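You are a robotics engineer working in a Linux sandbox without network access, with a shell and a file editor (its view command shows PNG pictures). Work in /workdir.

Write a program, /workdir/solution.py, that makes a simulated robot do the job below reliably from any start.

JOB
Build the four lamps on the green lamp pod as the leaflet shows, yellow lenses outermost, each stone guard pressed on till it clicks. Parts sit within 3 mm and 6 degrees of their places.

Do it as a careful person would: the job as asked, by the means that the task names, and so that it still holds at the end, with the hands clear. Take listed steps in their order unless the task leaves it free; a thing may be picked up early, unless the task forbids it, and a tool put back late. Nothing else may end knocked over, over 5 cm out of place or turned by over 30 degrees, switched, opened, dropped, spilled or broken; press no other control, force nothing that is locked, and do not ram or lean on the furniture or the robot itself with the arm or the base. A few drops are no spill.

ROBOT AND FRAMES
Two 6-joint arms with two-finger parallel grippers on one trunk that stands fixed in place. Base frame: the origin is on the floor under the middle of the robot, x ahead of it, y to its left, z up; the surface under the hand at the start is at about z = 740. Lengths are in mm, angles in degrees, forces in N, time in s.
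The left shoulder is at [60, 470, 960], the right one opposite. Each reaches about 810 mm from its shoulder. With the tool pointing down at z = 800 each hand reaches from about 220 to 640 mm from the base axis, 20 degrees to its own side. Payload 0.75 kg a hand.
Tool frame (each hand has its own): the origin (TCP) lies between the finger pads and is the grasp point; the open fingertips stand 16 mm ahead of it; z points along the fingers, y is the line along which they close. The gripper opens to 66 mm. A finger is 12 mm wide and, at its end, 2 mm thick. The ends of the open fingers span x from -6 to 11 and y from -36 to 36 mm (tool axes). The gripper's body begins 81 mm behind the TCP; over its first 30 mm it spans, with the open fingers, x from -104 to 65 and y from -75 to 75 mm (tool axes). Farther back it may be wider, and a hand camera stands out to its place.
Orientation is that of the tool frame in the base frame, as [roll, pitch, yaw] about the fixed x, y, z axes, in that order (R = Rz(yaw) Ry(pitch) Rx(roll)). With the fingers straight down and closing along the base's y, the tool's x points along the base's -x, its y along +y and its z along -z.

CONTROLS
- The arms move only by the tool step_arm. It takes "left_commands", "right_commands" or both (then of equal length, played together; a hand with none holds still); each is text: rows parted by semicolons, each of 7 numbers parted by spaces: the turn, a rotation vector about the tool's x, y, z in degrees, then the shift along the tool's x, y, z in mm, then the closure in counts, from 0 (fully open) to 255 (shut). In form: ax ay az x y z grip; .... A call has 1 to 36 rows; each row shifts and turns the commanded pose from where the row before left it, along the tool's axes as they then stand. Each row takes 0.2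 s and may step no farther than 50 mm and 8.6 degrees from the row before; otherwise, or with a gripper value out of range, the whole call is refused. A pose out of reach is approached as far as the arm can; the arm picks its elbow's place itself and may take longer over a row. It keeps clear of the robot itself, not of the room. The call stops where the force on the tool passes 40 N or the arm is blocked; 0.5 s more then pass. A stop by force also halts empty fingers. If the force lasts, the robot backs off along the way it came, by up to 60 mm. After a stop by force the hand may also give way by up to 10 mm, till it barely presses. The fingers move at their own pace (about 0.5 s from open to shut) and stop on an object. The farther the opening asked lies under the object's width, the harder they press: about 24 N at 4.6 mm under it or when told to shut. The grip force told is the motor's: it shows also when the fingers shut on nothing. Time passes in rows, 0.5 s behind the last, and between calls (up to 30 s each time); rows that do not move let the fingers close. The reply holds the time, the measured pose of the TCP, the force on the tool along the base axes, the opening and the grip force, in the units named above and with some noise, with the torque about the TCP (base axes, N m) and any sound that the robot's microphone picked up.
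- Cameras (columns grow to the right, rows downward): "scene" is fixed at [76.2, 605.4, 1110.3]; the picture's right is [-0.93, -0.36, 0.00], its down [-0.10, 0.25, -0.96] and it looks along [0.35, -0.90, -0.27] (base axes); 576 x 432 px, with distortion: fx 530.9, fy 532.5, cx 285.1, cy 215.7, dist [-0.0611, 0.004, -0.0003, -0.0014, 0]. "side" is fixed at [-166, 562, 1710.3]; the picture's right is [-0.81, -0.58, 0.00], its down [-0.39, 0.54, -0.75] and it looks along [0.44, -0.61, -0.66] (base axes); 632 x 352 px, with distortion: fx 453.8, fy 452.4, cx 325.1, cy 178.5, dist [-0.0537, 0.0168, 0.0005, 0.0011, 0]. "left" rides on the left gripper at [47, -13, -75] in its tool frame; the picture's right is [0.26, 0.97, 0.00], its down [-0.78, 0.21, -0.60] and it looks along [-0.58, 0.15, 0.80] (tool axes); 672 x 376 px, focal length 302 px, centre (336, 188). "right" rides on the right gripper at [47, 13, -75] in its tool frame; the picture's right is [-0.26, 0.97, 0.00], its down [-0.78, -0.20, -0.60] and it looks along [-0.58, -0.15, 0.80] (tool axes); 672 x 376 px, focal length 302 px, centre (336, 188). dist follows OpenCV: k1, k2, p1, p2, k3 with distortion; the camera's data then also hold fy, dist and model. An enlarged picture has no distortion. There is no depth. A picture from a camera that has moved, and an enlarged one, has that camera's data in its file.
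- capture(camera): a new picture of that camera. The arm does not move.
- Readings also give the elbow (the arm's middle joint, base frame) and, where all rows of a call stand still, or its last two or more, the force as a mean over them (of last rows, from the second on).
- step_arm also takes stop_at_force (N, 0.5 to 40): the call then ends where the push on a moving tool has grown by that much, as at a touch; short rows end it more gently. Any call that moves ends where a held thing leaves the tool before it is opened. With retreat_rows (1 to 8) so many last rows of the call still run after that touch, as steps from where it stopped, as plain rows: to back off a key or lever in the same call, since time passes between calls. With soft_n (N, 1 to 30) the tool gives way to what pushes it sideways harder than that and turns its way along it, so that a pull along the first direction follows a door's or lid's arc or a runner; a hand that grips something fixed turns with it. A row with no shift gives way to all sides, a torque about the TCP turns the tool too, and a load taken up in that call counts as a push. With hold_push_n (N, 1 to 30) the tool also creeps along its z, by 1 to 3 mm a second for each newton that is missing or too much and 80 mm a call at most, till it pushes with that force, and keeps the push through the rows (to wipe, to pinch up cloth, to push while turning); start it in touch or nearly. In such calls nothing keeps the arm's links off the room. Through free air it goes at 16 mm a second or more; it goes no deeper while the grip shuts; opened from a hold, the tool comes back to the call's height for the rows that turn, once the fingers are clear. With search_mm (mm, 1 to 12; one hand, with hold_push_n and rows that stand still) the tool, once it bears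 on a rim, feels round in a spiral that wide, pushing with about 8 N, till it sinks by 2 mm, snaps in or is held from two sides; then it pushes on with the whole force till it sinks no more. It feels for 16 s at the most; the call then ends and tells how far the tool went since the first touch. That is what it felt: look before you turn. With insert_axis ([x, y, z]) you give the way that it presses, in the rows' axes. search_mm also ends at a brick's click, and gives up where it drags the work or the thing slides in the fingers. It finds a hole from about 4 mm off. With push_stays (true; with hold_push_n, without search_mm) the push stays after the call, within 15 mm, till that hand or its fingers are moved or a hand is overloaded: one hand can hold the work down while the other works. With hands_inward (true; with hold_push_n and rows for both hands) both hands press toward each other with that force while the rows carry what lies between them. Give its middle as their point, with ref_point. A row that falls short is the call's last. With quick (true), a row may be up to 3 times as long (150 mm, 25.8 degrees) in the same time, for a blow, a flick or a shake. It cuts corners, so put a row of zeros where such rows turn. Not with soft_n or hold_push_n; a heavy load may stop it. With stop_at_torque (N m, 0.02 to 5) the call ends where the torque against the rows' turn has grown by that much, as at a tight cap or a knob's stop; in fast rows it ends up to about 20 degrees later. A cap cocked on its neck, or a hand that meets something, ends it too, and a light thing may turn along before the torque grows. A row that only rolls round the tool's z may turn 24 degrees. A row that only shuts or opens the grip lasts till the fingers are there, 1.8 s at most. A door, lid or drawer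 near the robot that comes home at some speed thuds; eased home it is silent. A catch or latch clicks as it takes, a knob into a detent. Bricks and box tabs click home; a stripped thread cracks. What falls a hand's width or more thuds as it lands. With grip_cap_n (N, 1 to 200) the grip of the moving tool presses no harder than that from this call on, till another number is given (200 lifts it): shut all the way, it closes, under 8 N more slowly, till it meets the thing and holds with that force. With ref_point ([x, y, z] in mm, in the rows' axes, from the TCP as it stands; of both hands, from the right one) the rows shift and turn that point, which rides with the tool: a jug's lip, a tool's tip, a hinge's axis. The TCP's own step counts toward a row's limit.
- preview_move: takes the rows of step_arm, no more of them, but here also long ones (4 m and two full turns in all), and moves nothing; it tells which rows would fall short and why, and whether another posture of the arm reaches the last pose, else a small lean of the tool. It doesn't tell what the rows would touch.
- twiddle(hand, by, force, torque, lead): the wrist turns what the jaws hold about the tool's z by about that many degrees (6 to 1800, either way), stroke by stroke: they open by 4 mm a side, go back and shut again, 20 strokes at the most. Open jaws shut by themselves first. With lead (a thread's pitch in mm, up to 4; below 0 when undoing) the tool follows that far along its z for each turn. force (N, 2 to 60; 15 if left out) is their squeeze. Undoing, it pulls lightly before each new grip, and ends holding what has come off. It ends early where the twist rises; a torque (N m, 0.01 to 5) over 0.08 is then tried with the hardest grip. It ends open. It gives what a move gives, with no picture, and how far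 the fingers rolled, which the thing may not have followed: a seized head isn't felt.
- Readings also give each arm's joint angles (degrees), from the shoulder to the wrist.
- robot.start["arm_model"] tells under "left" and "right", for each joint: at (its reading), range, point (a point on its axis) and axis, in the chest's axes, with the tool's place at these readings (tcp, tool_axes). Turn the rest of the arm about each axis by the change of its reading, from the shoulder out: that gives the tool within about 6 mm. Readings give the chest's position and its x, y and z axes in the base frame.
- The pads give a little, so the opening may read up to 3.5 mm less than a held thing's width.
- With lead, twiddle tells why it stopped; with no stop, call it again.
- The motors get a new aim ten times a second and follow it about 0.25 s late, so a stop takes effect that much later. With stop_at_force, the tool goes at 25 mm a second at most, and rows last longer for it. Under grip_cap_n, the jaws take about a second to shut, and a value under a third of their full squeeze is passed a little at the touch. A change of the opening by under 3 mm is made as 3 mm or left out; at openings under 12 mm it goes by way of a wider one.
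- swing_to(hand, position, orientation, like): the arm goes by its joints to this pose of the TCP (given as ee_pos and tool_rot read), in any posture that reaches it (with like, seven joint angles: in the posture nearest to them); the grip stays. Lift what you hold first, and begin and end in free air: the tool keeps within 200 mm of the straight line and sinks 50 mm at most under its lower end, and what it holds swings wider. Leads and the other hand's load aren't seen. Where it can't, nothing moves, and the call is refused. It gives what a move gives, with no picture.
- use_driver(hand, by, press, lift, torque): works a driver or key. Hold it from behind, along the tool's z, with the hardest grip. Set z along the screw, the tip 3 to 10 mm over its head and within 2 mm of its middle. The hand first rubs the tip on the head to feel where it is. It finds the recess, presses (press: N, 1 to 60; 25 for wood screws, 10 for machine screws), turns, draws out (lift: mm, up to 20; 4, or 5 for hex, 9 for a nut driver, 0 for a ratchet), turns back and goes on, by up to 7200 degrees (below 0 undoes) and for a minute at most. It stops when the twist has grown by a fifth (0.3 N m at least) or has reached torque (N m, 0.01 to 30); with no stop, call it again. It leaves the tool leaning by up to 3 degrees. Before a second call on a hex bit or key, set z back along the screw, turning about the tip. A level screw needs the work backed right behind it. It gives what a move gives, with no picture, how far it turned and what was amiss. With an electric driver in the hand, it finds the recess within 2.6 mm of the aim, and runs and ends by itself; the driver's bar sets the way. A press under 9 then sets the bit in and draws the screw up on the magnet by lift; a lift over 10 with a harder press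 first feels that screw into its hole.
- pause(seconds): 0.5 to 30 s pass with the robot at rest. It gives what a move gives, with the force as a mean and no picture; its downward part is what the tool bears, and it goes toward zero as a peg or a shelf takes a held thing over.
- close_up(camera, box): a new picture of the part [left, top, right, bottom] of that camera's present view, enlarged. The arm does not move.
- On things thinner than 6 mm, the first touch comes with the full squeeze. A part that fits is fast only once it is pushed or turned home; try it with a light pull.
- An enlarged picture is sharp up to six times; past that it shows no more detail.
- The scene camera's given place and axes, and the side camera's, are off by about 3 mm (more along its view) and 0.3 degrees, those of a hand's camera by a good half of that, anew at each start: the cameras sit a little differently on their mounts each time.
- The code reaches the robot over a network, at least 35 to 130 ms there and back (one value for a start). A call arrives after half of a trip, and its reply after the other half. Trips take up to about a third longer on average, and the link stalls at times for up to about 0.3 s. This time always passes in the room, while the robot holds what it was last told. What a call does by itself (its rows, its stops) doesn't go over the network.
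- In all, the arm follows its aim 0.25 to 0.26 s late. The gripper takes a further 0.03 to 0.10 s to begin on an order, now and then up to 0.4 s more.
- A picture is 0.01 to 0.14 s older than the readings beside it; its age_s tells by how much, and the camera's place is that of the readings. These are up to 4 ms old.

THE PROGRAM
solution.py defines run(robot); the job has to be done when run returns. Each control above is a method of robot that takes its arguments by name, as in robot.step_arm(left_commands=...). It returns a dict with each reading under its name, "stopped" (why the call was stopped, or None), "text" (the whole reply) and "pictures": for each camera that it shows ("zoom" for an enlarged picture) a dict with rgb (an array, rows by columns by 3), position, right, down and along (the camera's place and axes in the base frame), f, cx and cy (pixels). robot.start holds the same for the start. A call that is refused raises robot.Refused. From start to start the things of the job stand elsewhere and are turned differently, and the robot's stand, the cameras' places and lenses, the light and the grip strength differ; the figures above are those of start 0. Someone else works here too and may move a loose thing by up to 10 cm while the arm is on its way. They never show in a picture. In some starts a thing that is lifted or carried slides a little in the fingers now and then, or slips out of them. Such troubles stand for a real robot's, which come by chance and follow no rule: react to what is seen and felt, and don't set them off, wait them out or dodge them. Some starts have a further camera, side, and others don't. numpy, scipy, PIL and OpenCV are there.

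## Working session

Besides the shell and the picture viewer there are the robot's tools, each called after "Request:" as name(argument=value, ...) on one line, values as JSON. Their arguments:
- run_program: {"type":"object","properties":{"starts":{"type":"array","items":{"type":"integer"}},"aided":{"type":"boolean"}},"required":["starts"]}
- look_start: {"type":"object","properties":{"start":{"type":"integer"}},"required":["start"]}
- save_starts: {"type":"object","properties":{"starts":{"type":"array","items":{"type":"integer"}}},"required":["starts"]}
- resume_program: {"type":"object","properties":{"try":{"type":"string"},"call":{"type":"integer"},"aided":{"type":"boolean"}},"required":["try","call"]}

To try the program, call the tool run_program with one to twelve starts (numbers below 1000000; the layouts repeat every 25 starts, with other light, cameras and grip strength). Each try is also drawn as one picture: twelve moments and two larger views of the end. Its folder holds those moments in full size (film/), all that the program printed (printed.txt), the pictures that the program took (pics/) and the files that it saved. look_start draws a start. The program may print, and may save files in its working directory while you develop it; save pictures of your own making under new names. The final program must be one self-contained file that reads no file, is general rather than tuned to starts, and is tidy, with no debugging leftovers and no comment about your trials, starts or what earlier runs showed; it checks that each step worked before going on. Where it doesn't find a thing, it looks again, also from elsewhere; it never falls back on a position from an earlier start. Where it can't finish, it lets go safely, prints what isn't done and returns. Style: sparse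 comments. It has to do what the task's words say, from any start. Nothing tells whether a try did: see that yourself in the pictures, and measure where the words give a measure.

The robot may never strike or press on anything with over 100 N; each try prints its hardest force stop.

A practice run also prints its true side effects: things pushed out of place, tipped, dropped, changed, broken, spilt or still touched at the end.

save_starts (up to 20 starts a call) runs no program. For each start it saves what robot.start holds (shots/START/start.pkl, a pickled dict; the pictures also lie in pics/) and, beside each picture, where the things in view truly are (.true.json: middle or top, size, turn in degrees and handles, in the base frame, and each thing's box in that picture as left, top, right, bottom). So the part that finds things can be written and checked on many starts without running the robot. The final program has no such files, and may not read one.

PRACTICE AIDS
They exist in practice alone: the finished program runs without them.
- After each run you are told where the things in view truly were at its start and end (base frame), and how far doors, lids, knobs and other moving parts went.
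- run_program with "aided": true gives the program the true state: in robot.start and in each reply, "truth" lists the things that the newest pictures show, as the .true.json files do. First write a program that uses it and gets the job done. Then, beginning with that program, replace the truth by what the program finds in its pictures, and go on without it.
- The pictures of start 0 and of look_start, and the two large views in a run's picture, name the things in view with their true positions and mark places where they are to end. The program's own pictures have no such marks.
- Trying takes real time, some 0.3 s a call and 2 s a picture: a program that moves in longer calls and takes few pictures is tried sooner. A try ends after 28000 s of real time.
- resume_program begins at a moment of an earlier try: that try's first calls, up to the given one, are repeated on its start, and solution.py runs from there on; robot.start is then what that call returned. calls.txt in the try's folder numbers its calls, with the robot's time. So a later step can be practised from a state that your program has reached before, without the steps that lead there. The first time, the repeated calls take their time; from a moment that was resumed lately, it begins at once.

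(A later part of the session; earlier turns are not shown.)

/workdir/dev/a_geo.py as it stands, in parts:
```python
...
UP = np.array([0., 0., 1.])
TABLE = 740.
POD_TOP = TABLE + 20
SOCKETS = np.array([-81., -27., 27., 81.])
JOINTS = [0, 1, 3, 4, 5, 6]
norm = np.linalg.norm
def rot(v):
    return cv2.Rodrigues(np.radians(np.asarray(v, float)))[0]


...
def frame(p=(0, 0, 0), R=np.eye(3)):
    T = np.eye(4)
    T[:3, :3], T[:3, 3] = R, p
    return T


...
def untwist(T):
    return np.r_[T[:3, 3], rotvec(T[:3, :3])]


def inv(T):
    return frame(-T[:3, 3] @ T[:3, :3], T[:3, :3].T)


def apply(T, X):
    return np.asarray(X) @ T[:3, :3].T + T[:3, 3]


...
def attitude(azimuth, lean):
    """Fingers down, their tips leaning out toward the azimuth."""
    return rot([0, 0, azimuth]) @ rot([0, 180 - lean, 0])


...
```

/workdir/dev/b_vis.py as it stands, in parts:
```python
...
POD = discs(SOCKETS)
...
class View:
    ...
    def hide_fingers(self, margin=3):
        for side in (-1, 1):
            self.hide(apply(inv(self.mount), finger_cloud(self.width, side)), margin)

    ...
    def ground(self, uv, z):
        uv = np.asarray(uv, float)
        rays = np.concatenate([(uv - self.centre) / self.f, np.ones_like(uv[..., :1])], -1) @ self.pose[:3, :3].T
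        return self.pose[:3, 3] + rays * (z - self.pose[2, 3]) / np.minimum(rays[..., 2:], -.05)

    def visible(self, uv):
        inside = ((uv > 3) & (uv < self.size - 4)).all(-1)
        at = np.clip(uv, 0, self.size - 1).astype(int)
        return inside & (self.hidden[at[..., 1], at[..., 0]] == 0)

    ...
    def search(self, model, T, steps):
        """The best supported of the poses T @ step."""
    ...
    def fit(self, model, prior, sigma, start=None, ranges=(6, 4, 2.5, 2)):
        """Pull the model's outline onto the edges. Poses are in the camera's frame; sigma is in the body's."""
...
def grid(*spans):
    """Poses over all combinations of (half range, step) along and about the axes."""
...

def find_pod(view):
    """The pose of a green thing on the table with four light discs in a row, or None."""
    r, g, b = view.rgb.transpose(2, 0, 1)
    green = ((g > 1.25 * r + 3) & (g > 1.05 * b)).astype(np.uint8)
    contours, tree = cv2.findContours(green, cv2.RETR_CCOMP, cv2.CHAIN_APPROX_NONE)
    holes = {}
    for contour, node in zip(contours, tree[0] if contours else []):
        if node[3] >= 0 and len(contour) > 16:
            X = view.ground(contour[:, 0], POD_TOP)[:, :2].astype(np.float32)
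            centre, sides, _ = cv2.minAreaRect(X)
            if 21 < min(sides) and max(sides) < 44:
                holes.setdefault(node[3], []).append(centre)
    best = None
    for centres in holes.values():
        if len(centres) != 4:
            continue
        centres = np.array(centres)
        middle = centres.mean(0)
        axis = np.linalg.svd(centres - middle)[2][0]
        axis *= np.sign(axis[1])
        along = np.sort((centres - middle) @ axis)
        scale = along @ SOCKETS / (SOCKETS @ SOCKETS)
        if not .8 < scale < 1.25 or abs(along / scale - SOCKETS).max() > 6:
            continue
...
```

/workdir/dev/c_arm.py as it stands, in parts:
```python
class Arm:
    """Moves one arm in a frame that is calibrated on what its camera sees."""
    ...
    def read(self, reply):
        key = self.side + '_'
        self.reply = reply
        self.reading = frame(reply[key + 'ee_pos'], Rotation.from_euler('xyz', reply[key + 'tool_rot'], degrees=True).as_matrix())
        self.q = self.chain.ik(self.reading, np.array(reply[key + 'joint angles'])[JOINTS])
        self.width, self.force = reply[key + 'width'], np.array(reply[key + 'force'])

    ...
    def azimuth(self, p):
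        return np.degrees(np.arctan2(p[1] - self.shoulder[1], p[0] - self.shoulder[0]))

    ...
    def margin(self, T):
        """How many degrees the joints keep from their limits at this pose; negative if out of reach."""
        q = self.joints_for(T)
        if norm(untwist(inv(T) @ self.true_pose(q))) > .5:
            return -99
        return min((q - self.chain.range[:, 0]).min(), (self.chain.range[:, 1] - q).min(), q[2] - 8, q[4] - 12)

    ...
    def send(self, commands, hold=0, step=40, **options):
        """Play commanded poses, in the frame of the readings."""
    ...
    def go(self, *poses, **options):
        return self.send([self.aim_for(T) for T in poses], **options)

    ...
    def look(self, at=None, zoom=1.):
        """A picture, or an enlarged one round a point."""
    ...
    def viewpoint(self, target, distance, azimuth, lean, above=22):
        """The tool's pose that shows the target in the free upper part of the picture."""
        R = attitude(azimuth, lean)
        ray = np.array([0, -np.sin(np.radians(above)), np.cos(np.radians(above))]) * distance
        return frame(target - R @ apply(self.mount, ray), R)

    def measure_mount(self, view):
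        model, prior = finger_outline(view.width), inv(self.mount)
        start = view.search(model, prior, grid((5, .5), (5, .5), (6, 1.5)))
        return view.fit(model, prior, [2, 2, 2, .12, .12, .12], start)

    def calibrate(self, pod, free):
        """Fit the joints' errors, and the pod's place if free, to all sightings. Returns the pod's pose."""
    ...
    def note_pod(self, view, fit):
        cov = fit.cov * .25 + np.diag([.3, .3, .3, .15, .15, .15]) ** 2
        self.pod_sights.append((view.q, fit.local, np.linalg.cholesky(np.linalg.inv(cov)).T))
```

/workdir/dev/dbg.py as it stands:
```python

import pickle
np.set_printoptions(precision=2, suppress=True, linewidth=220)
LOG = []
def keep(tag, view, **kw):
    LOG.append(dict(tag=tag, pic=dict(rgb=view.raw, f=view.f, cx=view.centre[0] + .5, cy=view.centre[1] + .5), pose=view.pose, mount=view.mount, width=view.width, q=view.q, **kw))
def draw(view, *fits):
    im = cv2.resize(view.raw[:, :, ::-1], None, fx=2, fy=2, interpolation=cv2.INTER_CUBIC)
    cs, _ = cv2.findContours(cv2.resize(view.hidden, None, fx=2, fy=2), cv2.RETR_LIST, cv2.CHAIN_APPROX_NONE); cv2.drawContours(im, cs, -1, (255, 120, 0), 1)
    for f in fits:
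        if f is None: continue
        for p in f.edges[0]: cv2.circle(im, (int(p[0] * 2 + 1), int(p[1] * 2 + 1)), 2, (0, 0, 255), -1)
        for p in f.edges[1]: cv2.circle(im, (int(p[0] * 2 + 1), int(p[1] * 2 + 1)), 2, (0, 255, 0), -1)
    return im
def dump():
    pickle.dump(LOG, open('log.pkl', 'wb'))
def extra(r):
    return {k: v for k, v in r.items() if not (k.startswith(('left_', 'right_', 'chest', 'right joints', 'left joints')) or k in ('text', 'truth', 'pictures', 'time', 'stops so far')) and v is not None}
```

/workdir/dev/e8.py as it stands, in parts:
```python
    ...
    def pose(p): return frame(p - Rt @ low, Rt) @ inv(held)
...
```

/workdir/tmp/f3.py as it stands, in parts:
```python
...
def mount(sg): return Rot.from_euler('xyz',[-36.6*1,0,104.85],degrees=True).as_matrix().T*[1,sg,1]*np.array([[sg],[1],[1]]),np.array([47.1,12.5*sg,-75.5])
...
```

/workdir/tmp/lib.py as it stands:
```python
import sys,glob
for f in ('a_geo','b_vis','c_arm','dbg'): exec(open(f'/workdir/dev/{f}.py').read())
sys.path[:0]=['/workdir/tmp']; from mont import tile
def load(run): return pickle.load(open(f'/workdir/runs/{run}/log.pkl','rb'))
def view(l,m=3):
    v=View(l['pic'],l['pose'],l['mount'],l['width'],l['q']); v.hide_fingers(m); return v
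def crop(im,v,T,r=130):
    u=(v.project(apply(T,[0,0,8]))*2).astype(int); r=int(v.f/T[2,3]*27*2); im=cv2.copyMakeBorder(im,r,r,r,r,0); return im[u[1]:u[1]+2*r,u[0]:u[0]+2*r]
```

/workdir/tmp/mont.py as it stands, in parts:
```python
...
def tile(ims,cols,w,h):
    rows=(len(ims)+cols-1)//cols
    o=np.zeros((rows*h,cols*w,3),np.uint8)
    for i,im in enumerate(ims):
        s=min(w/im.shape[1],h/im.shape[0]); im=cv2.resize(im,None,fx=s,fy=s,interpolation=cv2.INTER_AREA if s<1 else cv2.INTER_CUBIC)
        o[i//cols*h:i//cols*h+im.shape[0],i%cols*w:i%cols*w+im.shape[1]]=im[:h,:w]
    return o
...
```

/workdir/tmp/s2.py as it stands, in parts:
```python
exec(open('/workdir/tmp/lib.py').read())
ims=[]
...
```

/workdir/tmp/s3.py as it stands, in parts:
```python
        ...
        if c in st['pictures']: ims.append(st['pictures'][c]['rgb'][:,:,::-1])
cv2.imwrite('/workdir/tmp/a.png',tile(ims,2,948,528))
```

Request:
run_program(starts=[16,6,12,18], aided=true)

```text
start 16: the program crashed; ended at 59 s after 58 calls; force stops 0; side effects: none; picture: runs/019_start16/film.png
truly, at the start (base frame, mm): reflector middle [305.0, 36.0, 746.0], turned 150.0 degrees; yellow lamp lens middle [478.0, -10.0, 746.0], turned -13.0 degrees; reflector middle [196.0, -74.0, 746.0], turned -114.0 degrees; white lamp lens middle [364.0, -34.0, 746.0], turned 106.0 degrees; reflector middle [226.0, 43.0, 746.0], turned 58.0 degrees; white lamp lens middle [229.0, -167.0, 746.0], turned -126.0 degrees; reflector middle [302.0, -67.0, 746.0], turned -173.0 degrees; yellow lamp lens middle [461.0, 63.0, 746.0], turned 117.0 degrees; stone guard middle [393.0, -504.0, 750.0], turned -87.0 degrees; stone guard middle [374.0, -228.0, 750.0], turned -73.0 degrees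; stone guard middle [500.0, -331.0, 750.0], turned -64.0 degrees; stone guard middle [307.0, -349.0, 750.0], turned -56.0 degrees; red terminal middle [367.0, 145.0, 767.0], turned -90.0 degrees; black terminal middle [413.0, 145.0, 767.0], turned -90.0 degrees; cell link middle [459.0, 145.0, 766.0], turned -90.0 degrees; terminal board middle [412.0, 145.0, 746.0], turned -90.0 degrees
truly, at the end (base frame, mm): reflector middle [305.0, 36.0, 746.0], turned 150.0 degrees; yellow lamp lens middle [478.0, -10.0, 746.0], turned -13.0 degrees; reflector middle [196.0, -74.0, 746.0], turned -114.0 degrees; white lamp lens middle [364.0, -34.0, 746.0], turned 106.0 degrees; reflector middle [226.0, 43.0, 746.0], turned 58.0 degrees; white lamp lens middle [229.0, -167.0, 746.0], turned -126.0 degrees; reflector middle [302.0, -67.0, 746.0], turned -173.0 degrees; yellow lamp lens middle [461.0, 63.0, 746.0], turned 117.0 degrees; stone guard middle [393.0, -504.0, 750.0], turned -87.0 degrees; stone guard middle [374.0, -228.0, 750.0], turned -73.0 degrees; stone guard middle [500.0, -331.0, 750.0], turned -64.0 degrees; stone guard middle [307.0, -349.0, 750.0], turned -56.0 degrees; lamp pod middle [465.0, -160.0, 755.0], turned -90.0 degrees; red terminal middle [367.0, 145.0, 767.0], turned -90.0 degrees
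skip
Traceback (most recent call last):
  File "solution.py", line 561, in run
    cal(L, pod)
    ~~~^^^^^^^^
  File "solution.py", line 538, in cal
    A.note_pod(v, f); pod = A.calibrate(frame([*f.p[:2], POD_TOP]) if first else pod, first)
    ~~~~~~~~~~^^^^^^
  File "solution.py", line 502, in note_pod
    cov = fit.cov * .25 + np.diag([.3, .3, .3, .15, .15, .15]) ** 2
          ^^^^^^^
AttributeError: 'NoneType' object has no attribute 'cov'

start 6: the program crashed; ended at 58 s after 56 calls; force stops 0; side effects: none; picture: runs/019_start6/film.png
truly, at the start (base frame, mm): reflector middle [491.0, 31.0, 746.0], turned 36.0 degrees; yellow lamp lens middle [564.0, -13.0, 746.0], turned 163.0 degrees; reflector middle [460.0, -135.0, 746.0], turned -94.0 degrees; white lamp lens middle [423.0, 53.0, 746.0], turned 94.0 degrees; reflector middle [323.0, -239.0, 746.0], turned -87.0 degrees; white lamp lens middle [376.0, -156.0, 746.0], turned 26.0 degrees; reflector middle [351.0, -3.0, 746.0], turned -17.0 degrees; yellow lamp lens middle [441.0, -67.0, 746.0], turned -31.0 degrees; stone guard middle [421.0, -424.0, 750.0], turned 137.0 degrees; stone guard middle [308.0, -123.0, 750.0], turned 38.0 degrees; stone guard middle [431.0, -285.0, 750.0], turned -97.0 degrees; stone guard middle [554.0, -343.0, 750.0], turned -134.0 degrees; red terminal middle [467.0, 145.0, 767.0], turned -90.0 degrees; green cell middle [455.0, 227.0, 759.0], turned -90.0 degrees; black terminal middle [513.0, 145.0, 767.0], turned -90.0 degrees; green cell middle [455.0, 269.0, 759.0], turned -90.0 degrees
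truly, at the end (base frame, mm): reflector middle [491.0, 31.0, 746.0], turned 36.0 degrees; yellow lamp lens middle [564.0, -13.0, 746.0], turned 163.0 degrees; reflector middle [460.0, -135.0, 746.0], turned -94.0 degrees; white lamp lens middle [423.0, 53.0, 746.0], turned 94.0 degrees; reflector middle [323.0, -239.0, 746.0], turned -87.0 degrees; white lamp lens middle [376.0, -156.0, 746.0], turned 26.0 degrees; reflector middle [351.0, -3.0, 746.0], turned -17.0 degrees; yellow lamp lens middle [441.0, -67.0, 746.0], turned -31.0 degrees; stone guard middle [421.0, -424.0, 750.0], turned 137.0 degrees; stone guard middle [308.0, -123.0, 750.0], turned 38.0 degrees; stone guard middle [431.0, -285.0, 750.0], turned -97.0 degrees; stone guard middle [554.0, -343.0, 750.0], turned -134.0 degrees; lamp pod middle [565.0, -160.0, 755.0], turned -90.0 degrees; red terminal middle [467.0, 145.0, 767.0], turned -90.0 degrees
Traceback (most recent call last):
  File "solution.py", line 561, in run
    cal(L, pod)
    ~~~^^^^^^^^
  File "solution.py", line 538, in cal
    A.note_pod(v, f); pod = A.calibrate(frame([*f.p[:2], POD_TOP]) if first else pod, first)
    ~~~~~~~~~~^^^^^^
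  File "solution.py", line 502, in note_pod
    cov = fit.cov * .25 + np.diag([.3, .3, .3, .15, .15, .15]) ** 2
          ^^^^^^^
AttributeError: 'NoneType' object has no attribute 'cov'

start 12: the program crashed; ended at 66 s after 64 calls; force stops 0; side effects: none; picture: runs/019_start12/film.png
truly, at the start (base frame, mm): reflector middle [434.0, 77.0, 746.0], turned -42.0 degrees; yellow lamp lens middle [650.0, -336.0, 746.0], turned -93.0 degrees; reflector middle [468.0, -116.0, 746.0], turned 29.0 degrees; white lamp lens middle [577.0, -239.0, 746.0], turned -38.0 degrees; reflector middle [473.0, -249.0, 746.0], turned 37.0 degrees; white lamp lens middle [467.0, -59.0, 746.0], turned -4.0 degrees; reflector middle [520.0, -178.0, 746.0], turned 51.0 degrees; yellow lamp lens middle [604.0, 41.0, 746.0], turned 4.0 degrees; stone guard middle [583.0, -87.0, 750.0], turned 153.0 degrees; stone guard middle [397.0, -221.0, 750.0], turned -100.0 degrees; stone guard middle [469.0, -365.0, 750.0], turned -58.0 degrees; stone guard middle [561.0, -351.0, 750.0], turned 143.0 degrees; lamp pod middle [665.0, -160.0, 755.0], turned -90.0 degrees; red terminal middle [567.0, 145.0, 767.0], turned -90.0 degrees
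truly, at the end (base frame, mm): reflector middle [434.0, 77.0, 746.0], turned -42.0 degrees; yellow lamp lens middle [650.0, -336.0, 746.0], turned -93.0 degrees; reflector middle [468.0, -116.0, 746.0], turned 29.0 degrees; white lamp lens middle [577.0, -239.0, 746.0], turned -38.0 degrees; reflector middle [473.0, -249.0, 746.0], turned 37.0 degrees; white lamp lens middle [467.0, -59.0, 746.0], turned -4.0 degrees; reflector middle [520.0, -178.0, 746.0], turned 51.0 degrees; yellow lamp lens middle [604.0, 41.0, 746.0], turned 4.0 degrees; stone guard middle [583.0, -87.0, 750.0], turned 153.0 degrees; stone guard middle [397.0, -221.0, 750.0], turned -100.0 degrees; stone guard middle [469.0, -365.0, 750.0], turned -58.0 degrees; stone guard middle [561.0, -351.0, 750.0], turned 143.0 degrees; lamp pod middle [665.0, -160.0, 755.0], turned -90.0 degrees; red terminal middle [567.0, 145.0, 767.0], turned -90.0 degrees
Traceback (most recent call last):
  File "solution.py", line 561, in run
    cal(L, pod)
    ~~~^^^^^^^^
  File "solution.py", line 538, in cal
    A.note_pod(v, f); pod = A.calibrate(frame([*f.p[:2], POD_TOP]) if first else pod, first)
    ~~~~~~~~~~^^^^^^
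  File "solution.py", line 502, in note_pod
    cov = fit.cov * .25 + np.diag([.3, .3, .3, .15, .15, .15]) ** 2
          ^^^^^^^
AttributeError: 'NoneType' object has no attribute 'cov'

start 18: the program crashed; ended at 35 s after 34 calls; force stops 0; side effects: none; picture: runs/019_start18/film.png
truly, at the start (base frame, mm): reflector middle [329.0, -4.0, 746.0], turned -179.0 degrees; yellow lamp lens middle [506.0, -453.0, 746.0], turned 34.0 degrees; reflector middle [305.0, -205.0, 746.0], turned 122.0 degrees; white lamp lens middle [387.0, -244.0, 746.0], turned -80.0 degrees; reflector middle [219.0, 47.0, 746.0], turned -20.0 degrees; white lamp lens middle [359.0, -138.0, 746.0], turned 88.0 degrees; reflector middle [543.0, -97.0, 746.0], turned -90.0 degrees; yellow lamp lens middle [276.0, -116.0, 746.0], turned -87.0 degrees; stone guard middle [312.0, -267.0, 750.0], turned 92.0 degrees; stone guard middle [389.0, -318.0, 750.0], turned 89.0 degrees; stone guard middle [311.0, -330.0, 750.0], turned -166.0 degrees; stone guard middle [270.0, -450.0, 750.0], turned 87.0 degrees; red terminal middle [367.0, 95.0, 767.0], turned -90.0 degrees; black terminal middle [413.0, 95.0, 767.0], turned -90.0 degrees; terminal board middle [412.0, 95.0, 746.0], turned -90.0 degrees; cell link middle [459.0, 95.0, 766.0], turned -90.0 degrees
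truly, at the end (base frame, mm): reflector middle [329.0, -4.0, 746.0], turned -179.0 degrees; yellow lamp lens middle [506.0, -453.0, 746.0], turned 34.0 degrees; reflector middle [305.0, -205.0, 746.0], turned 122.0 degrees; white lamp lens middle [387.0, -244.0, 746.0], turned -80.0 degrees; reflector middle [219.0, 47.0, 746.0], turned -20.0 degrees; white lamp lens middle [359.0, -138.0, 746.0], turned 88.0 degrees; reflector middle [543.0, -97.0, 746.0], turned -90.0 degrees; yellow lamp lens middle [276.0, -116.0, 746.0], turned -87.0 degrees; stone guard middle [312.0, -267.0, 750.0], turned 92.0 degrees; stone guard middle [389.0, -318.0, 750.0], turned 89.0 degrees; stone guard middle [311.0, -330.0, 750.0], turned -166.0 degrees; stone guard middle [270.0, -450.0, 750.0], turned 87.0 degrees; green cell middle [355.0, 403.0, 759.0], turned -90.0 degrees; green cell middle [355.0, 357.0, 759.0], turned -90.0 degrees; cell link middle [357.0, 485.0, 766.0], turned -90.0 degrees; cell strap middle [275.0, 290.0, 749.0], turned -90.0 degrees
skip
Traceback (most recent call last):
  File "solution.py", line 561, in run
    cal(L, pod)
    ~~~^^^^^^^^
  File "solution.py", line 532, in cal
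    A.grip = 0; A.go(T, hold=3)
                ~~~~^^^^^^^^^^^
  File "solution.py", line 422, in go
    return self.send([self.aim_for(T) for T in poses], **options)
                      ~~~~~~~~~~~~^^^
  File "solution.py", line 402, in aim_for
    return self.chain.fk(self.joints_for(T) + self.lag)
                         ~~~~~~~~~~~~~~~^^^
  File "solution.py", line 388, in joints_for
    m, az = self.model, self.azimuth(T[:3, 3])
                                     ~^^^^^^^
TypeError: 'NoneType' object is not subscriptable
```

```bash
cd /workdir; cat > tmp/s4.py <<'E'
exec(open('/workdir/tmp/lib.py').read())
ims=[]
for r in sys.argv[2:]:
  for l in load(r):
    if 'pic' in l and any(l['tag'].startswith(t) for t in sys.argv[1].split(',')):
        v=view(l); im=draw(v); cv2.putText(im,r[4:]+' '+l['tag']+' '+str(l.get('lean','')),(10,60),0,2,(255,255,255),4); ims.append(im); print(l['tag'],l['q'],v.pose[:3,3],l.get('res',''))
n=len(ims); cols=2 if n<=6 else 3 if n<=12 else 4; w=1920//cols if cols>2 else 800
cv2.imwrite('/workdir/tmp/a.png',tile(ims,cols,w,int(w*.56)))
E
python tmp/s4.py survey,left 019_start16 019_start6
```

```text
survey [ 72.43  41.54  34.7    1.48 113.34   3.41] [ 188.92  -18.94 1102.87] 
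survey [ 58.7    8.92  87.69   2.83 103.35   4.53] [ 210.66 -188.95 1115.01] 
survey [ 12.48 -17.54 117.36   4.25  99.26   6.01] [ 229.93 -409.8  1115.38] 
survey [  7.48  17.82  74.51   3.43 107.32   3.8 ] [ 418.25 -404.5  1116.93] 
survey [ 39.16  28.7   56.78   2.61 109.01   3.55] [ 375.56 -192.35 1111.79] 
survey [ 57.25  46.97  27.13   1.19 105.59   3.39] [ 321.07  -40.31 1079.47] 
leftpod0 [103.59  59.59  20.03 -49.7   99.68  84.48] [ -15.47 -120.73  998.64] 
leftpod0 [103.74  59.7   20.41 -49.58  99.1   84.67] [ -17.23 -121.59  995.46] 
leftpod0 [103.76  65.14   9.31 -50.47 103.04  80.52] [ -17.47 -122.79  996.44] 
leftpod0 [103.78  64.73  10.41 -50.16 102.45  80.91] [ -18.44 -123.36  995.05] 
survey [ 72.3   41.13  35.75  -4.32 113.57   5.18] [ 187.02  -20.42 1103.69] 
survey [ 58.49   9.57  86.63  -3.17 104.35   6.43] [ 211.05 -187.51 1115.83] 
survey [ 12.36 -16.75 116.13  -1.5  100.78   7.96] [ 231.11 -408.51 1117.07] 
survey [  6.15  28.69  57.34  -2.66 109.7    5.19] [ 473.02 -406.81 1111.25] 
survey [ 33.81  38.9   39.67  -3.44 111.82   5.36] [ 433.71 -198.94 1104.51] 
survey [51.33 37.27 49.8  -5.06 83.28  5.01] [ 363.53  -68.28 1050.41] 
leftpod0 [ 85.99  49.54  30.7  -39.06  88.73  72.4 ] [ 142.45 -111.79 1037.15] 
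leftpod0 [ 86.03  49.44  31.98 -39.08  88.48  73.33] [ 142.52 -111.36 1031.  ] 
leftpod0 [ 86.08  49.29  32.86 -39.11  87.68  73.4 ] [ 141.76 -111.8  1028.12] 
leftpod0 [ 86.09  49.26  32.75 -39.11  87.78  73.39] [ 141.84 -111.73 1028.83] 
```

View /workdir/tmp/a.png

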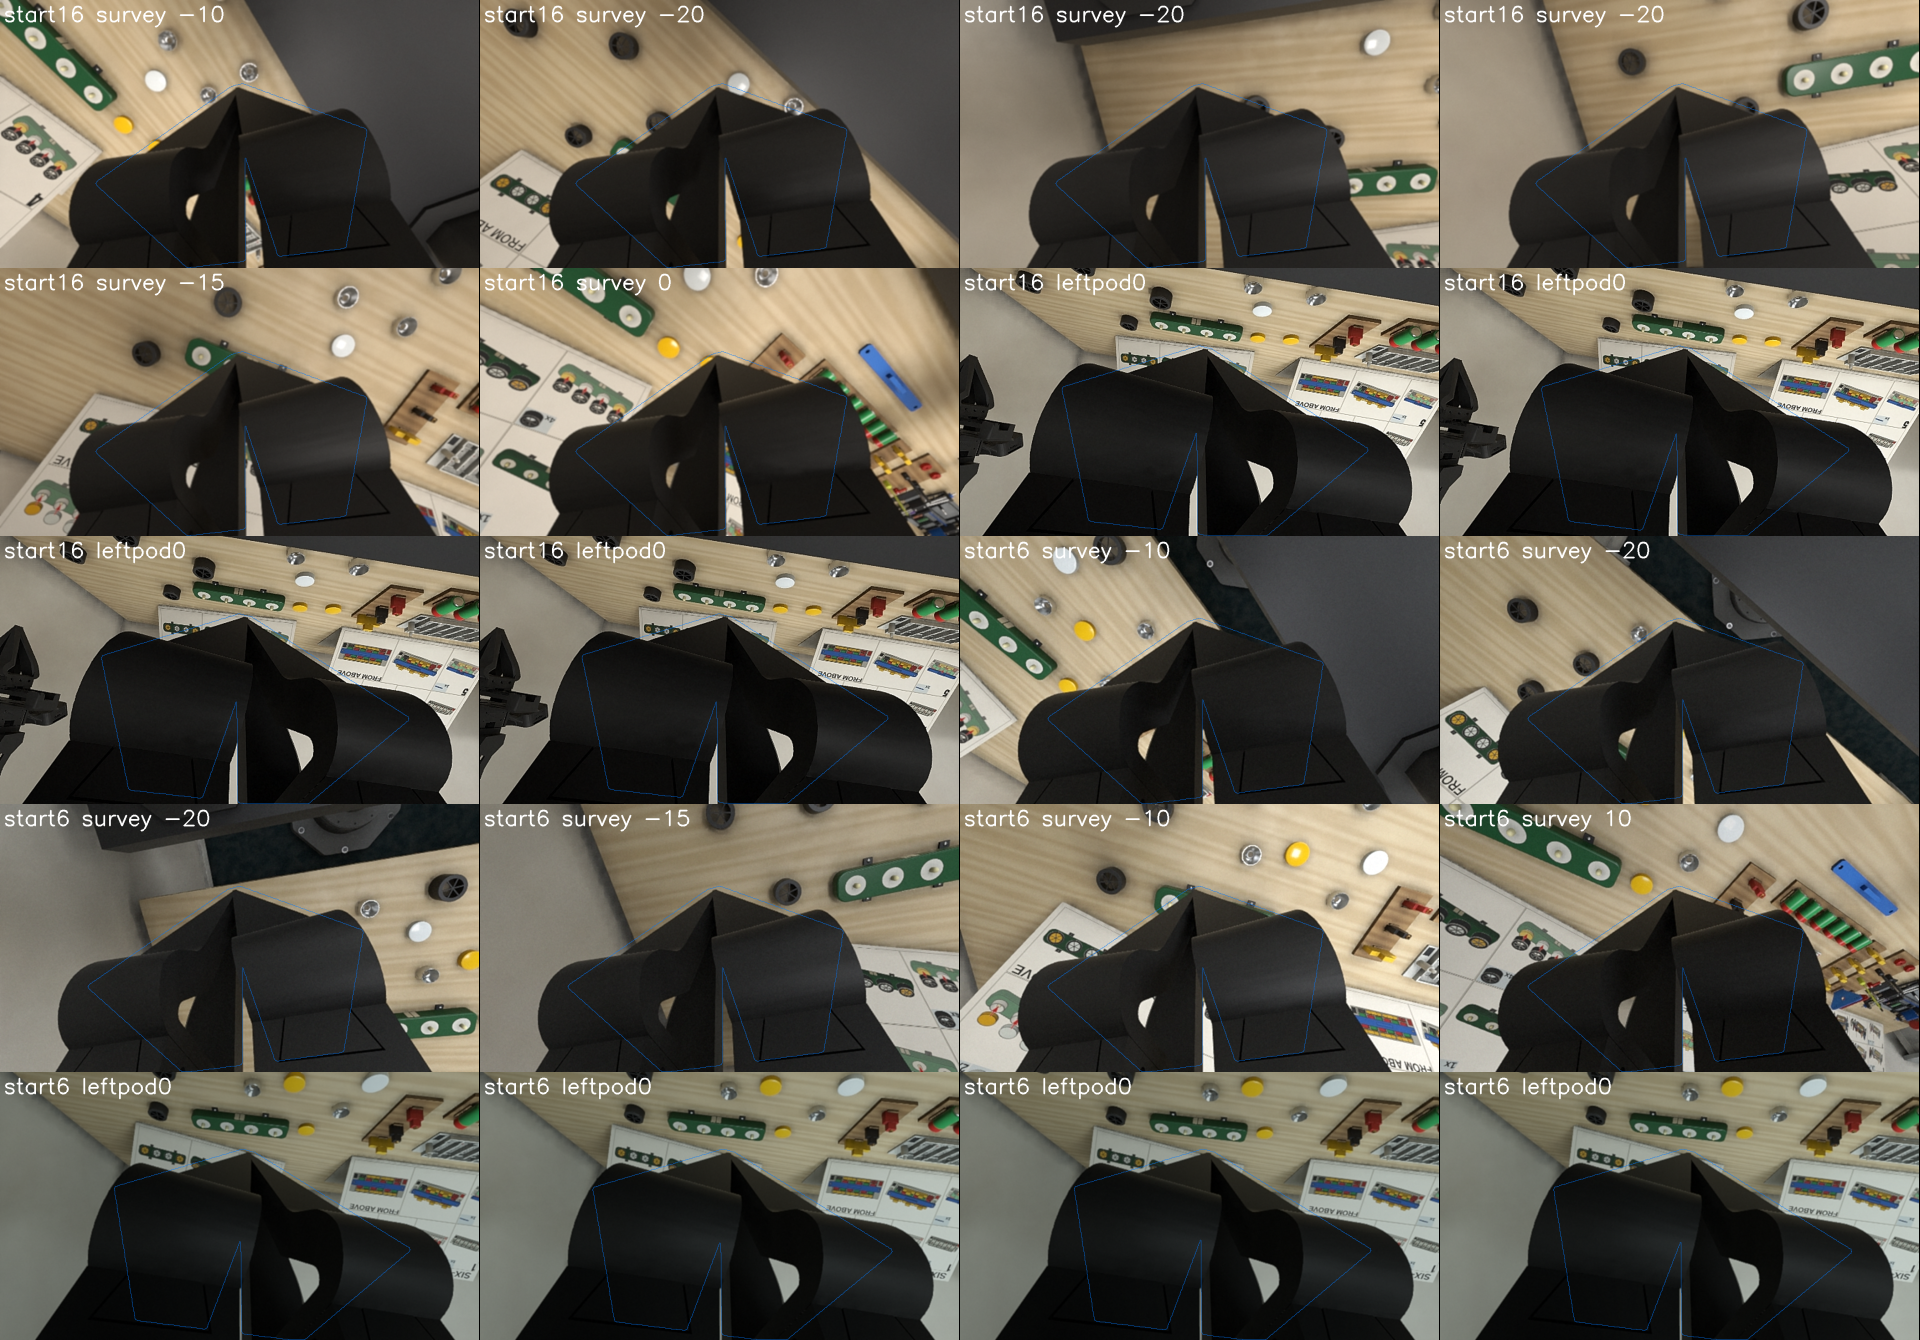

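```bash
cd /workdir; python - <<'E'
s=open('dev/b_vis.py').read()
s=s[:s.index("def find_pod(view):")]+'''def find_pod(view):
    """The rough pose of the nearest green bar of the pod's size on the table, or None."""
    r, g, b = view.rgb.transpose(2, 0, 1)
    green = ((g > 1.25 * r + 3) & (g > 1.05 * b)).astype(np.uint8)
    green = cv2.morphologyEx(green, cv2.MORPH_CLOSE, np.ones((3, 3)))
    found = []
    for contour in cv2.findContours(green, cv2.RETR_EXTERNAL, cv2.CHAIN_APPROX_NONE)[0]:
        centre, sides, turn = cv2.minAreaRect(view.ground(contour[:, 0], TABLE + 11)[:, :2].astype(np.float32))
        scale = max(sides) / POD_LENGTH
        if .85 < scale < 1.25 and 42 < min(sides) / scale < 90 and view.visible(contour[:, 0]).mean() > .96:
            turn = (turn + 90 * (sides[0] > sides[1]) + 90) % 180 - 90
            eye = view.pose[:3, 3]
            found.append(frame(eye + (np.r_[centre, TABLE + 11] - eye) / scale + 9 * UP, rot([0, 0, turn])))
    return min(found, key=lambda T: T[0, 3], default=None)

'''
open('dev/b_vis.py','w').write(s)
s=open('dev/a_geo.py').read().replace("SOCKETS =","POD_LENGTH = 218.\nSOCKETS =",1); open('dev/a_geo.py','w').write(s)
E
cat > dev/e9.py <<'E'
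def vantage(A, target, distance, turn, lean, above):
    for k in range(11):
        T = A.viewpoint(target, distance + 25 * k, A.azimuth(target) + A.sign * turn * (1 - k / 10), lean + 2 * k, above)
        if A.margin(T) > 4: return T

def cal(A, pod):
    first = pod is None
    for x in (520, 620, 430):
        T = vantage(A, np.array([x, -160, POD_TOP]) if first else pod[:3, 3], 380, -30, 8, 20)
        A.grip = 0; A.go(T, hold=3)
        v = A.look(); m = A.measure_mount(v)
        if m.cover > .6: A.mount = inv(m.local); v.mount = A.mount; v.pose = A.pose @ A.mount
        v.hide_fingers(); guess = find_pod(v); keep(A.side + 'pod0', v, guess=guess)
        if guess is not None: break
    if first: pod = frame([*guess[:2, 3], POD_TOP], guess[:3, :3])
    for i, (d, turn, lean) in enumerate(((0, 0, 0), (260, -45, 15), (230, -10, 10), (240, 20, 20), (170, 5, 32), (170, -25, 20), (300, -5, -5))):
        if i:
            T = vantage(A, pod[:3, 3], d, turn, lean, 21); guess = pod
            if T is None: print('skip'); continue
            A.go(T, hold=3)
        d = norm(apply(A.pose, A.mount[:3, 3]) - guess[:3, 3]); v = A.look(guess[:3, 3], d / 160); v.hide_fingers(); keep(A.side + 'pod', v, pod=guess)
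        prior = inv(v.pose) @ guess
        f = v.fit(POD, v.search(POD, prior, grid((18, 1), (18, 1), (0, 1), (0, 1), (0, 1), (4 * (i == 0), 2))), [10, 10, 10, 3, 3, 3])
        LOG[-1]['res'] = (round(d), untwist(inv(guess) @ f.world), round(f.cover, 2), round(f.seen, 2))
        if f.cover > .6: A.note_pod(v, f); pod = A.calibrate(pod, first)
    return pod

def run(robot):
    R, L = Arm(robot, 'right'), Arm(robot, 'left')
    try:
        L.send([frame([250, 420, 900], attitude(0, 0))])
        pod = cal(R, None)
        xs = np.arange(235, pod[0, 3] + 130, 105)
        for y, order in ((pod[1, 3] - 230, xs[::-1]), (pod[1, 3] + 120, xs)):
            for x in order:
                t = np.array([x, y, TABLE])
                for lean in np.arange(-13 + (x - 235) / 13, 45, 4):
                    T = R.viewpoint(t, 390, -15, lean, 23)
                    if R.margin(T) > 4: break
                R.go(T, hold=3); v = R.look(); keep('survey', v, pod=pod, lean=round(lean))
        R.go(frame([300, -470, 950], attitude(0, 0)))
        cal(L, pod)
        LOG.append(dict(tag='models', R=R.model, L=L.model, truth=robot.start.get('truth')))
    finally:
        dump()
E
cat dev/a_geo.py dev/b_vis.py dev/c_arm.py dev/dbg.py dev/e9.py > solution.py
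cat > tmp/s5.py <<'E'
exec(open('/workdir/tmp/lib.py').read())
for r in ('019_start16','019_start6','019_start12','019_start18'):
  for l in load(r):
    if l['tag'] in('rightpod',):
        v=view(l); g=find_pod(v); print(r,l['tag'],None if g is None else untwist(inv(l['pod'])@g), l['res'])
E
python tmp/s5.py
```

```text
019_start16 rightpod [ 1.65 -2.36  2.54  0.    0.   -0.53] (np.float64(265.18979119544935), array([ 3.21, -1.53, -0.03, -0.08,  0.71, -0.44]), np.float64(1.0), np.float64(1.0))
019_start16 rightpod None (np.float64(233.72261727744197), array([ 0.11,  0.34,  0.96,  0.03,  0.09, -0.19]), np.float64(1.0), np.float64(1.0))
019_start16 rightpod None (np.float64(235.35283816129615), array([-0.09,  0.35, -0.93, -0.03,  0.6 ,  0.01]), np.float64(0.9858156028368794), np.float64(0.734375))
019_start16 rightpod [-2.3   0.31  4.68  0.    0.   -0.19] (np.float64(172.78352103191708), array([ 0.15,  0.01,  0.32,  0.04,  0.08, -0.05]), np.float64(1.0), np.float64(1.0))
019_start16 rightpod None (np.float64(301.2855153904894), array([ 0.69,  1.22,  0.59, -0.11, -0.43,  0.06]), np.float64(1.0), np.float64(1.0))
019_start6 rightpod None (np.float64(257.19909464860655), array([ 3.65, -1.96, -1.03,  0.09,  0.28, -0.58]), np.float64(1.0), np.float64(0.9114583333333334))
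019_start6 rightpod None (np.float64(232.35423165858856), array([ 0.56, -0.92,  0.45, -0.13,  0.02, -0.27]), np.float64(1.0), np.float64(1.0))
019_start6 rightpod None (np.float64(234.1370625028368), array([-0.29, -0.38,  0.15, -0.21,  0.13,  0.04]), np.float64(1.0), np.float64(0.75))
019_start6 rightpod None (np.float64(169.5850454149766), array([ 0.3 , -0.05,  0.35,  0.11,  0.21,  0.08]), np.float64(0.984375), np.float64(1.0))
019_start6 rightpod None (np.float64(173.14747062095512), array([ 0.21, -0.12,  0.25,  0.02, -0.24, -0.08]), np.float64(1.0), np.float64(1.0))
019_start6 rightpod None (np.float64(321.14118342613267), array([ 0.09, -0.29, -0.16, -0.3 , -0.44, -0.03]), np.float64(1.0), np.float64(1.0))
019_start12 rightpod None (np.float64(282.44107429077974), array([ 3.06,  0.14,  0.5 , -0.04,  0.7 , -0.34]), np.float64(1.0), np.float64(1.0))
019_start12 rightpod None (np.float64(230.66773911871113), array([ 1.35,  0.97,  0.87, -0.09,  0.11, -0.06]), np.float64(1.0), np.float64(1.0))
019_start12 rightpod None (np.float64(229.92692742757072), array([ 0.91,  0.29,  0.3 , -0.02,  0.58, -0.05]), np.float64(1.0), np.float64(0.65625))
019_start12 rightpod None (np.float64(168.71437280806768), array([-0.33, -0.34, -0.09,  0.05,  0.26,  0.  ]), np.float64(0.9791666666666666), np.float64(1.0))
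019_start12 rightpod None (np.float64(170.84709190883058), array([ 0.61,  0.58, -0.01, -0.  , -0.08, -0.05]), np.float64(1.0), np.float64(1.0))
019_start12 rightpod None (np.float64(361.4914530155964), array([-0.66, -0.4 , -0.62, -0.15, -0.25,  0.03]), np.float64(1.0), np.float64(1.0))
019_start18 rightpod None (np.float64(257.0032451404868), array([ 4.74, -2.49, -1.15,  0.21,  0.07, -0.23]), np.float64(0.9820359281437125), np.float64(0.8697916666666666))
019_start18 rightpod None (np.float64(230.96172690861437), array([ 1.34, -0.46,  0.41, -0.14, -0.26, -0.1 ]), np.float64(0.9893617021276596), np.float64(0.9791666666666666))
019_start18 rightpod None (np.float64(236.97186311722444), array([ 0.04,  0.11,  0.38, -0.41, -0.08, -0.05]), np.float64(0.9925373134328358), np.float64(0.6979166666666666))
019_start18 rightpod None (np.float64(170.70157473712788), array([ 0.51, -0.36,  0.22, -0.15, -0.13, -0.06]), np.float64(0.9895833333333334), np.float64(1.0))
019_start18 rightpod None (np.float64(300.654582838931), array([-0.29,  0.3 , -0.04, -0.11, -0.29, -0.18]), np.float64(0.9880952380952381), np.float64(0.875))
```

Request:
run_program(starts=[16,6,12], aided=true)

```text
start 16: the program crashed; ended at 8 s after 6 calls; force stops 0; side effects: lp leaflet is still touched; picture: runs/020_start16/film.png
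truly, at the start (base frame, mm): reflector middle [305.0, 36.0, 746.0], turned 150.0 degrees; yellow lamp lens middle [478.0, -10.0, 746.0], turned -13.0 degrees; reflector middle [196.0, -74.0, 746.0], turned -114.0 degrees; white lamp lens middle [364.0, -34.0, 746.0], turned 106.0 degrees; reflector middle [226.0, 43.0, 746.0], turned 58.0 degrees; white lamp lens middle [229.0, -167.0, 746.0], turned -126.0 degrees; reflector middle [302.0, -67.0, 746.0], turned -173.0 degrees; yellow lamp lens middle [461.0, 63.0, 746.0], turned 117.0 degrees; stone guard middle [393.0, -504.0, 750.0], turned -87.0 degrees; stone guard middle [374.0, -228.0, 750.0], turned -73.0 degrees; stone guard middle [500.0, -331.0, 750.0], turned -64.0 degrees; stone guard middle [307.0, -349.0, 750.0], turned -56.0 degrees; red terminal middle [367.0, 145.0, 767.0], turned -90.0 degrees; black terminal middle [413.0, 145.0, 767.0], turned -90.0 degrees; cell link middle [459.0, 145.0, 766.0], turned -90.0 degrees; terminal board middle [412.0, 145.0, 746.0], turned -90.0 degrees
truly, at the end (base frame, mm): reflector middle [305.0, 36.0, 746.0], turned 150.0 degrees; yellow lamp lens middle [478.0, -10.0, 746.0], turned -13.0 degrees; reflector middle [196.0, -74.0, 746.0], turned -114.0 degrees; white lamp lens middle [364.0, -34.0, 746.0], turned 106.0 degrees; reflector middle [226.0, 43.0, 746.0], turned 58.0 degrees; white lamp lens middle [229.0, -167.0, 746.0], turned -126.0 degrees; reflector middle [302.0, -67.0, 746.0], turned -173.0 degrees; yellow lamp lens middle [461.0, 63.0, 746.0], turned 117.0 degrees; stone guard middle [393.0, -504.0, 750.0], turned -87.0 degrees; stone guard middle [374.0, -228.0, 750.0], turned -73.0 degrees; stone guard middle [500.0, -331.0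, 750.0], turned -64.0 degrees; stone guard middle [307.0, -349.0, 750.0], turned -56.0 degrees; leaflet middle [723.0, -180.0, 873.0], turned -90.0 degrees; cell strap middle [275.0, 340.0, 749.0], turned -90.0 degrees; green cell middle [355.0, 407.0, 759.0], turned -90.0 degrees; green cell middle [355.0, 361.0, 759.0], turned -90.0 degrees
skip
skip
skip
skip
skip
Traceback (most recent call last):
  File "solution.py", line 547, in run
    R.go(T, hold=3); v = R.look(); keep('survey', v, pod=pod, lean=round(lean))
         ^
UnboundLocalError: cannot access local variable 'T' where it is not associated with a value

start 6: the program ran to its end; ended at 57 s after 50 calls; force stops 0; side effects: none; picture: runs/020_start6/film.png
truly, at the start (base frame, mm): reflector middle [491.0, 31.0, 746.0], turned 36.0 degrees; yellow lamp lens middle [564.0, -13.0, 746.0], turned 163.0 degrees; reflector middle [460.0, -135.0, 746.0], turned -94.0 degrees; white lamp lens middle [423.0, 53.0, 746.0], turned 94.0 degrees; reflector middle [323.0, -239.0, 746.0], turned -87.0 degrees; white lamp lens middle [376.0, -156.0, 746.0], turned 26.0 degrees; reflector middle [351.0, -3.0, 746.0], turned -17.0 degrees; yellow lamp lens middle [441.0, -67.0, 746.0], turned -31.0 degrees; stone guard middle [421.0, -424.0, 750.0], turned 137.0 degrees; stone guard middle [308.0, -123.0, 750.0], turned 38.0 degrees; stone guard middle [431.0, -285.0, 750.0], turned -97.0 degrees; stone guard middle [554.0, -343.0, 750.0], turned -134.0 degrees; red terminal middle [467.0, 145.0, 767.0], turned -90.0 degrees; green cell middle [455.0, 227.0, 759.0], turned -90.0 degrees; black terminal middle [513.0, 145.0, 767.0], turned -90.0 degrees; green cell middle [455.0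, 269.0, 759.0], turned -90.0 degrees
truly, at the end (base frame, mm): reflector middle [491.0, 31.0, 746.0], turned 36.0 degrees; yellow lamp lens middle [564.0, -13.0, 746.0], turned 163.0 degrees; reflector middle [460.0, -135.0, 746.0], turned -94.0 degrees; white lamp lens middle [423.0, 53.0, 746.0], turned 94.0 degrees; reflector middle [323.0, -239.0, 746.0], turned -87.0 degrees; white lamp lens middle [376.0, -156.0, 746.0], turned 26.0 degrees; reflector middle [351.0, -3.0, 746.0], turned -17.0 degrees; yellow lamp lens middle [441.0, -67.0, 746.0], turned -31.0 degrees; stone guard middle [421.0, -424.0, 750.0], turned 137.0 degrees; stone guard middle [308.0, -123.0, 750.0], turned 38.0 degrees; stone guard middle [431.0, -285.0, 750.0], turned -97.0 degrees; stone guard middle [554.0, -343.0, 750.0], turned -134.0 degrees; lamp pod middle [565.0, -160.0, 755.0], turned -90.0 degrees; red terminal middle [467.0, 145.0, 767.0], turned -90.0 degrees; black terminal middle [513.0, 145.0, 767.0], turned -90.0 degrees; terminal board middle [512.0, 145.0, 746.0], turned -90.0 degrees
skip

start 12: the program ran to its end; ended at 60 s after 54 calls; force stops 0; side effects: none; picture: runs/020_start12/film.png
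truly, at the start (base frame, mm): reflector middle [434.0, 77.0, 746.0], turned -42.0 degrees; yellow lamp lens middle [650.0, -336.0, 746.0], turned -93.0 degrees; reflector middle [468.0, -116.0, 746.0], turned 29.0 degrees; white lamp lens middle [577.0, -239.0, 746.0], turned -38.0 degrees; reflector middle [473.0, -249.0, 746.0], turned 37.0 degrees; white lamp lens middle [467.0, -59.0, 746.0], turned -4.0 degrees; reflector middle [520.0, -178.0, 746.0], turned 51.0 degrees; yellow lamp lens middle [604.0, 41.0, 746.0], turned 4.0 degrees; stone guard middle [583.0, -87.0, 750.0], turned 153.0 degrees; stone guard middle [397.0, -221.0, 750.0], turned -100.0 degrees; stone guard middle [469.0, -365.0, 750.0], turned -58.0 degrees; stone guard middle [561.0, -351.0, 750.0], turned 143.0 degrees; lamp pod middle [665.0, -160.0, 755.0], turned -90.0 degrees; red terminal middle [567.0, 145.0, 767.0], turned -90.0 degrees
truly, at the end (base frame, mm): reflector middle [434.0, 77.0, 746.0], turned -42.0 degrees; yellow lamp lens middle [650.0, -336.0, 746.0], turned -93.0 degrees; reflector middle [468.0, -116.0, 746.0], turned 29.0 degrees; white lamp lens middle [577.0, -239.0, 746.0], turned -38.0 degrees; reflector middle [473.0, -249.0, 746.0], turned 37.0 degrees; white lamp lens middle [467.0, -59.0, 746.0], turned -4.0 degrees; reflector middle [520.0, -178.0, 746.0], turned 51.0 degrees; yellow lamp lens middle [604.0, 41.0, 746.0], turned 4.0 degrees; stone guard middle [583.0, -87.0, 750.0], turned 153.0 degrees; stone guard middle [397.0, -221.0, 750.0], turned -100.0 degrees; stone guard middle [469.0, -365.0, 750.0], turned -58.0 degrees; stone guard middle [561.0, -351.0, 750.0], turned 143.0 degrees; red terminal middle [567.0, 145.0, 767.0],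 turned -90.0 degrees; black terminal middle [613.0, 145.0, 767.0], turned -90.0 degrees; lamp pod middle [665.0, -160.0, 755.0], turned -90.0 degrees; terminal board middle [612.0, 145.0, 746.0], turned -90.0 degrees
skip
```

```bash
cd /workdir; python tmp/s4.py survey,leftpod0,rightpod0 020_start6 | grep -v survey;  python - <<'E'
exec(open('/workdir/tmp/lib.py').read())
for r in ('020_start16','020_start6','020_start12'):
    for l in load(r):
        if 'res' in l: print(r,l['tag'],l['res'][0],l['res'][1],'%.2f %.2f'%l['res'][2:], l['pose'][:3,3])
E
```

```text
rightpod0 [43.78 20.51 65.99 -4.78 87.28 39.56] [ 360.17 -140.33 1111.28] 
leftpod0 [61.33 29.03 33.19 -7.36 96.47 17.27] [ 277.36   49.47 1201.93] 
020_start16 rightpod 751 [-9.91  7.52  6.25  1.97 -0.    5.85] 0.20 1.00 [ 357.81 -142.27 1108.09]
020_start16 rightpod 426 [13.25  5.94  3.64  1.59  0.34  1.72] 0.07 1.00 [ 611.54 -134.14  930.52]
020_start6 rightpod 410 [-0.94  3.2   0.49 -3.9  -2.63 -2.32] 1.00 1.00 [ 360.27 -140.33 1111.28]
020_start6 rightpod 264 [ 2.05  4.01  0.6   0.36 -0.4  -0.13] 1.00 1.00 [ 433.03 -106.28  986.17]
020_start6 rightpod 232 [ 0.09 -0.21  0.32 -0.11 -0.14 -0.15] 1.00 0.96 [ 460.29 -167.81  970.44]
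020_start6 rightpod 233 [-0.55 -0.49  0.31 -0.1   0.32  0.  ] 1.00 0.88 [ 459.75 -240.95  950.8 ]
020_start6 rightpod 172 [-0.36 -0.57 -0.66 -0.01  0.51  0.04] 0.99 0.84 [ 454.58 -208.91  882.98]
020_start6 rightpod 174 [ 0.38  0.05 -0.14 -0.   -0.15 -0.1 ] 1.00 1.00 [ 458.73 -145.87  902.41]
020_start6 rightpod 404 [-0.37  0.16  0.02 -0.21 -0.47  0.05] 1.00 1.00 [ 432.29 -180.32 1142.19]
020_start6 leftpod 572 [-1.85  3.85  4.59 -0.21  0.25 -0.2 ] 1.00 1.00 [ 277.36   49.47 1201.83]
020_start6 leftpod 413 [ 2.09 -2.07  2.59  0.02  0.18  0.25] 1.00 1.00 [ 312.05  -22.03 1067.03]
020_start6 leftpod 406 [-1.05 -2.14  0.81  0.07  0.29  0.18] 1.00 1.00 [ 366.26   23.84 1074.92]
020_start6 leftpod 315 [ 4.06 -3.61  0.46  0.3   0.65  0.14] 0.99 0.94 [451.46  29.78 997.66]
020_start6 leftpod 221 [ 0.34 -1.52 -1.27  0.31  0.69 -0.11] 0.98 0.88 [449.23 -15.83 901.76]
020_start6 leftpod 284 [ 0.68 -0.75  0.23  0.07  0.05  0.02] 1.00 1.00 [381.55 -34.25 952.3 ]
020_start12 rightpod 471 [-4.11  1.67  5.25 -1.2  -0.99 -1.08] 1.00 1.00 [ 363.07 -142.34 1110.6 ]
020_start12 rightpod 288 [ 0.03  4.77  1.38  0.31 -0.23  0.07] 1.00 1.00 [ 516.12 -105.93 1001.03]
020_start12 rightpod 257 [-0.16  0.06  0.4  -0.    0.03  0.07] 1.00 1.00 [ 543.69 -174.26  987.23]
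020_start12 rightpod 230 [ 1.95  0.64  1.17  0.03  0.16 -0.09] 1.00 0.97 [ 555.68 -242.27  946.  ]
020_start12 rightpod 171 [-0.45 -1.11 -1.01 -0.23  0.43 -0.09] 0.99 0.90 [ 551.75 -210.17  879.29]
020_start12 rightpod 171 [ 1.29  0.58  0.14 -0.02 -0.17  0.  ] 0.99 0.99 [ 564.99 -145.98  900.74]
020_start12 rightpod 520 [ 0.48  1.46  0.86 -0.08 -0.26  0.  ] 1.00 1.00 [ 427.96 -229.89 1217.34]
020_start12 leftpod 618 [-0.74  3.55  1.88 -0.66  1.38 -0.28] 1.00 1.00 [ 331.68   92.39 1214.18]
020_start12 leftpod 463 [ 2.07  0.31  0.51 -0.09  0.1   0.09] 1.00 1.00 [ 380.03   20.49 1082.15]
020_start12 leftpod 457 [ 1.   -1.32  0.5   0.04 -0.04  0.01] 1.00 1.00 [ 420.79   40.95 1094.23]
020_start12 leftpod 385 [-0.15 -0.2  -0.42  0.13  0.27  0.03] 1.00 1.00 [ 473.32   55.09 1020.79]
020_start12 leftpod 297 [ 0.06 -1.03 -0.4  -0.01  0.32  0.02] 0.97 1.00 [485.08  14.04 927.36]
020_start12 leftpod 361 [ 0.79 -0.04 -0.03 -0.08 -0.02  0.01] 0.99 1.00 [431.7   12.22 980.81]
```

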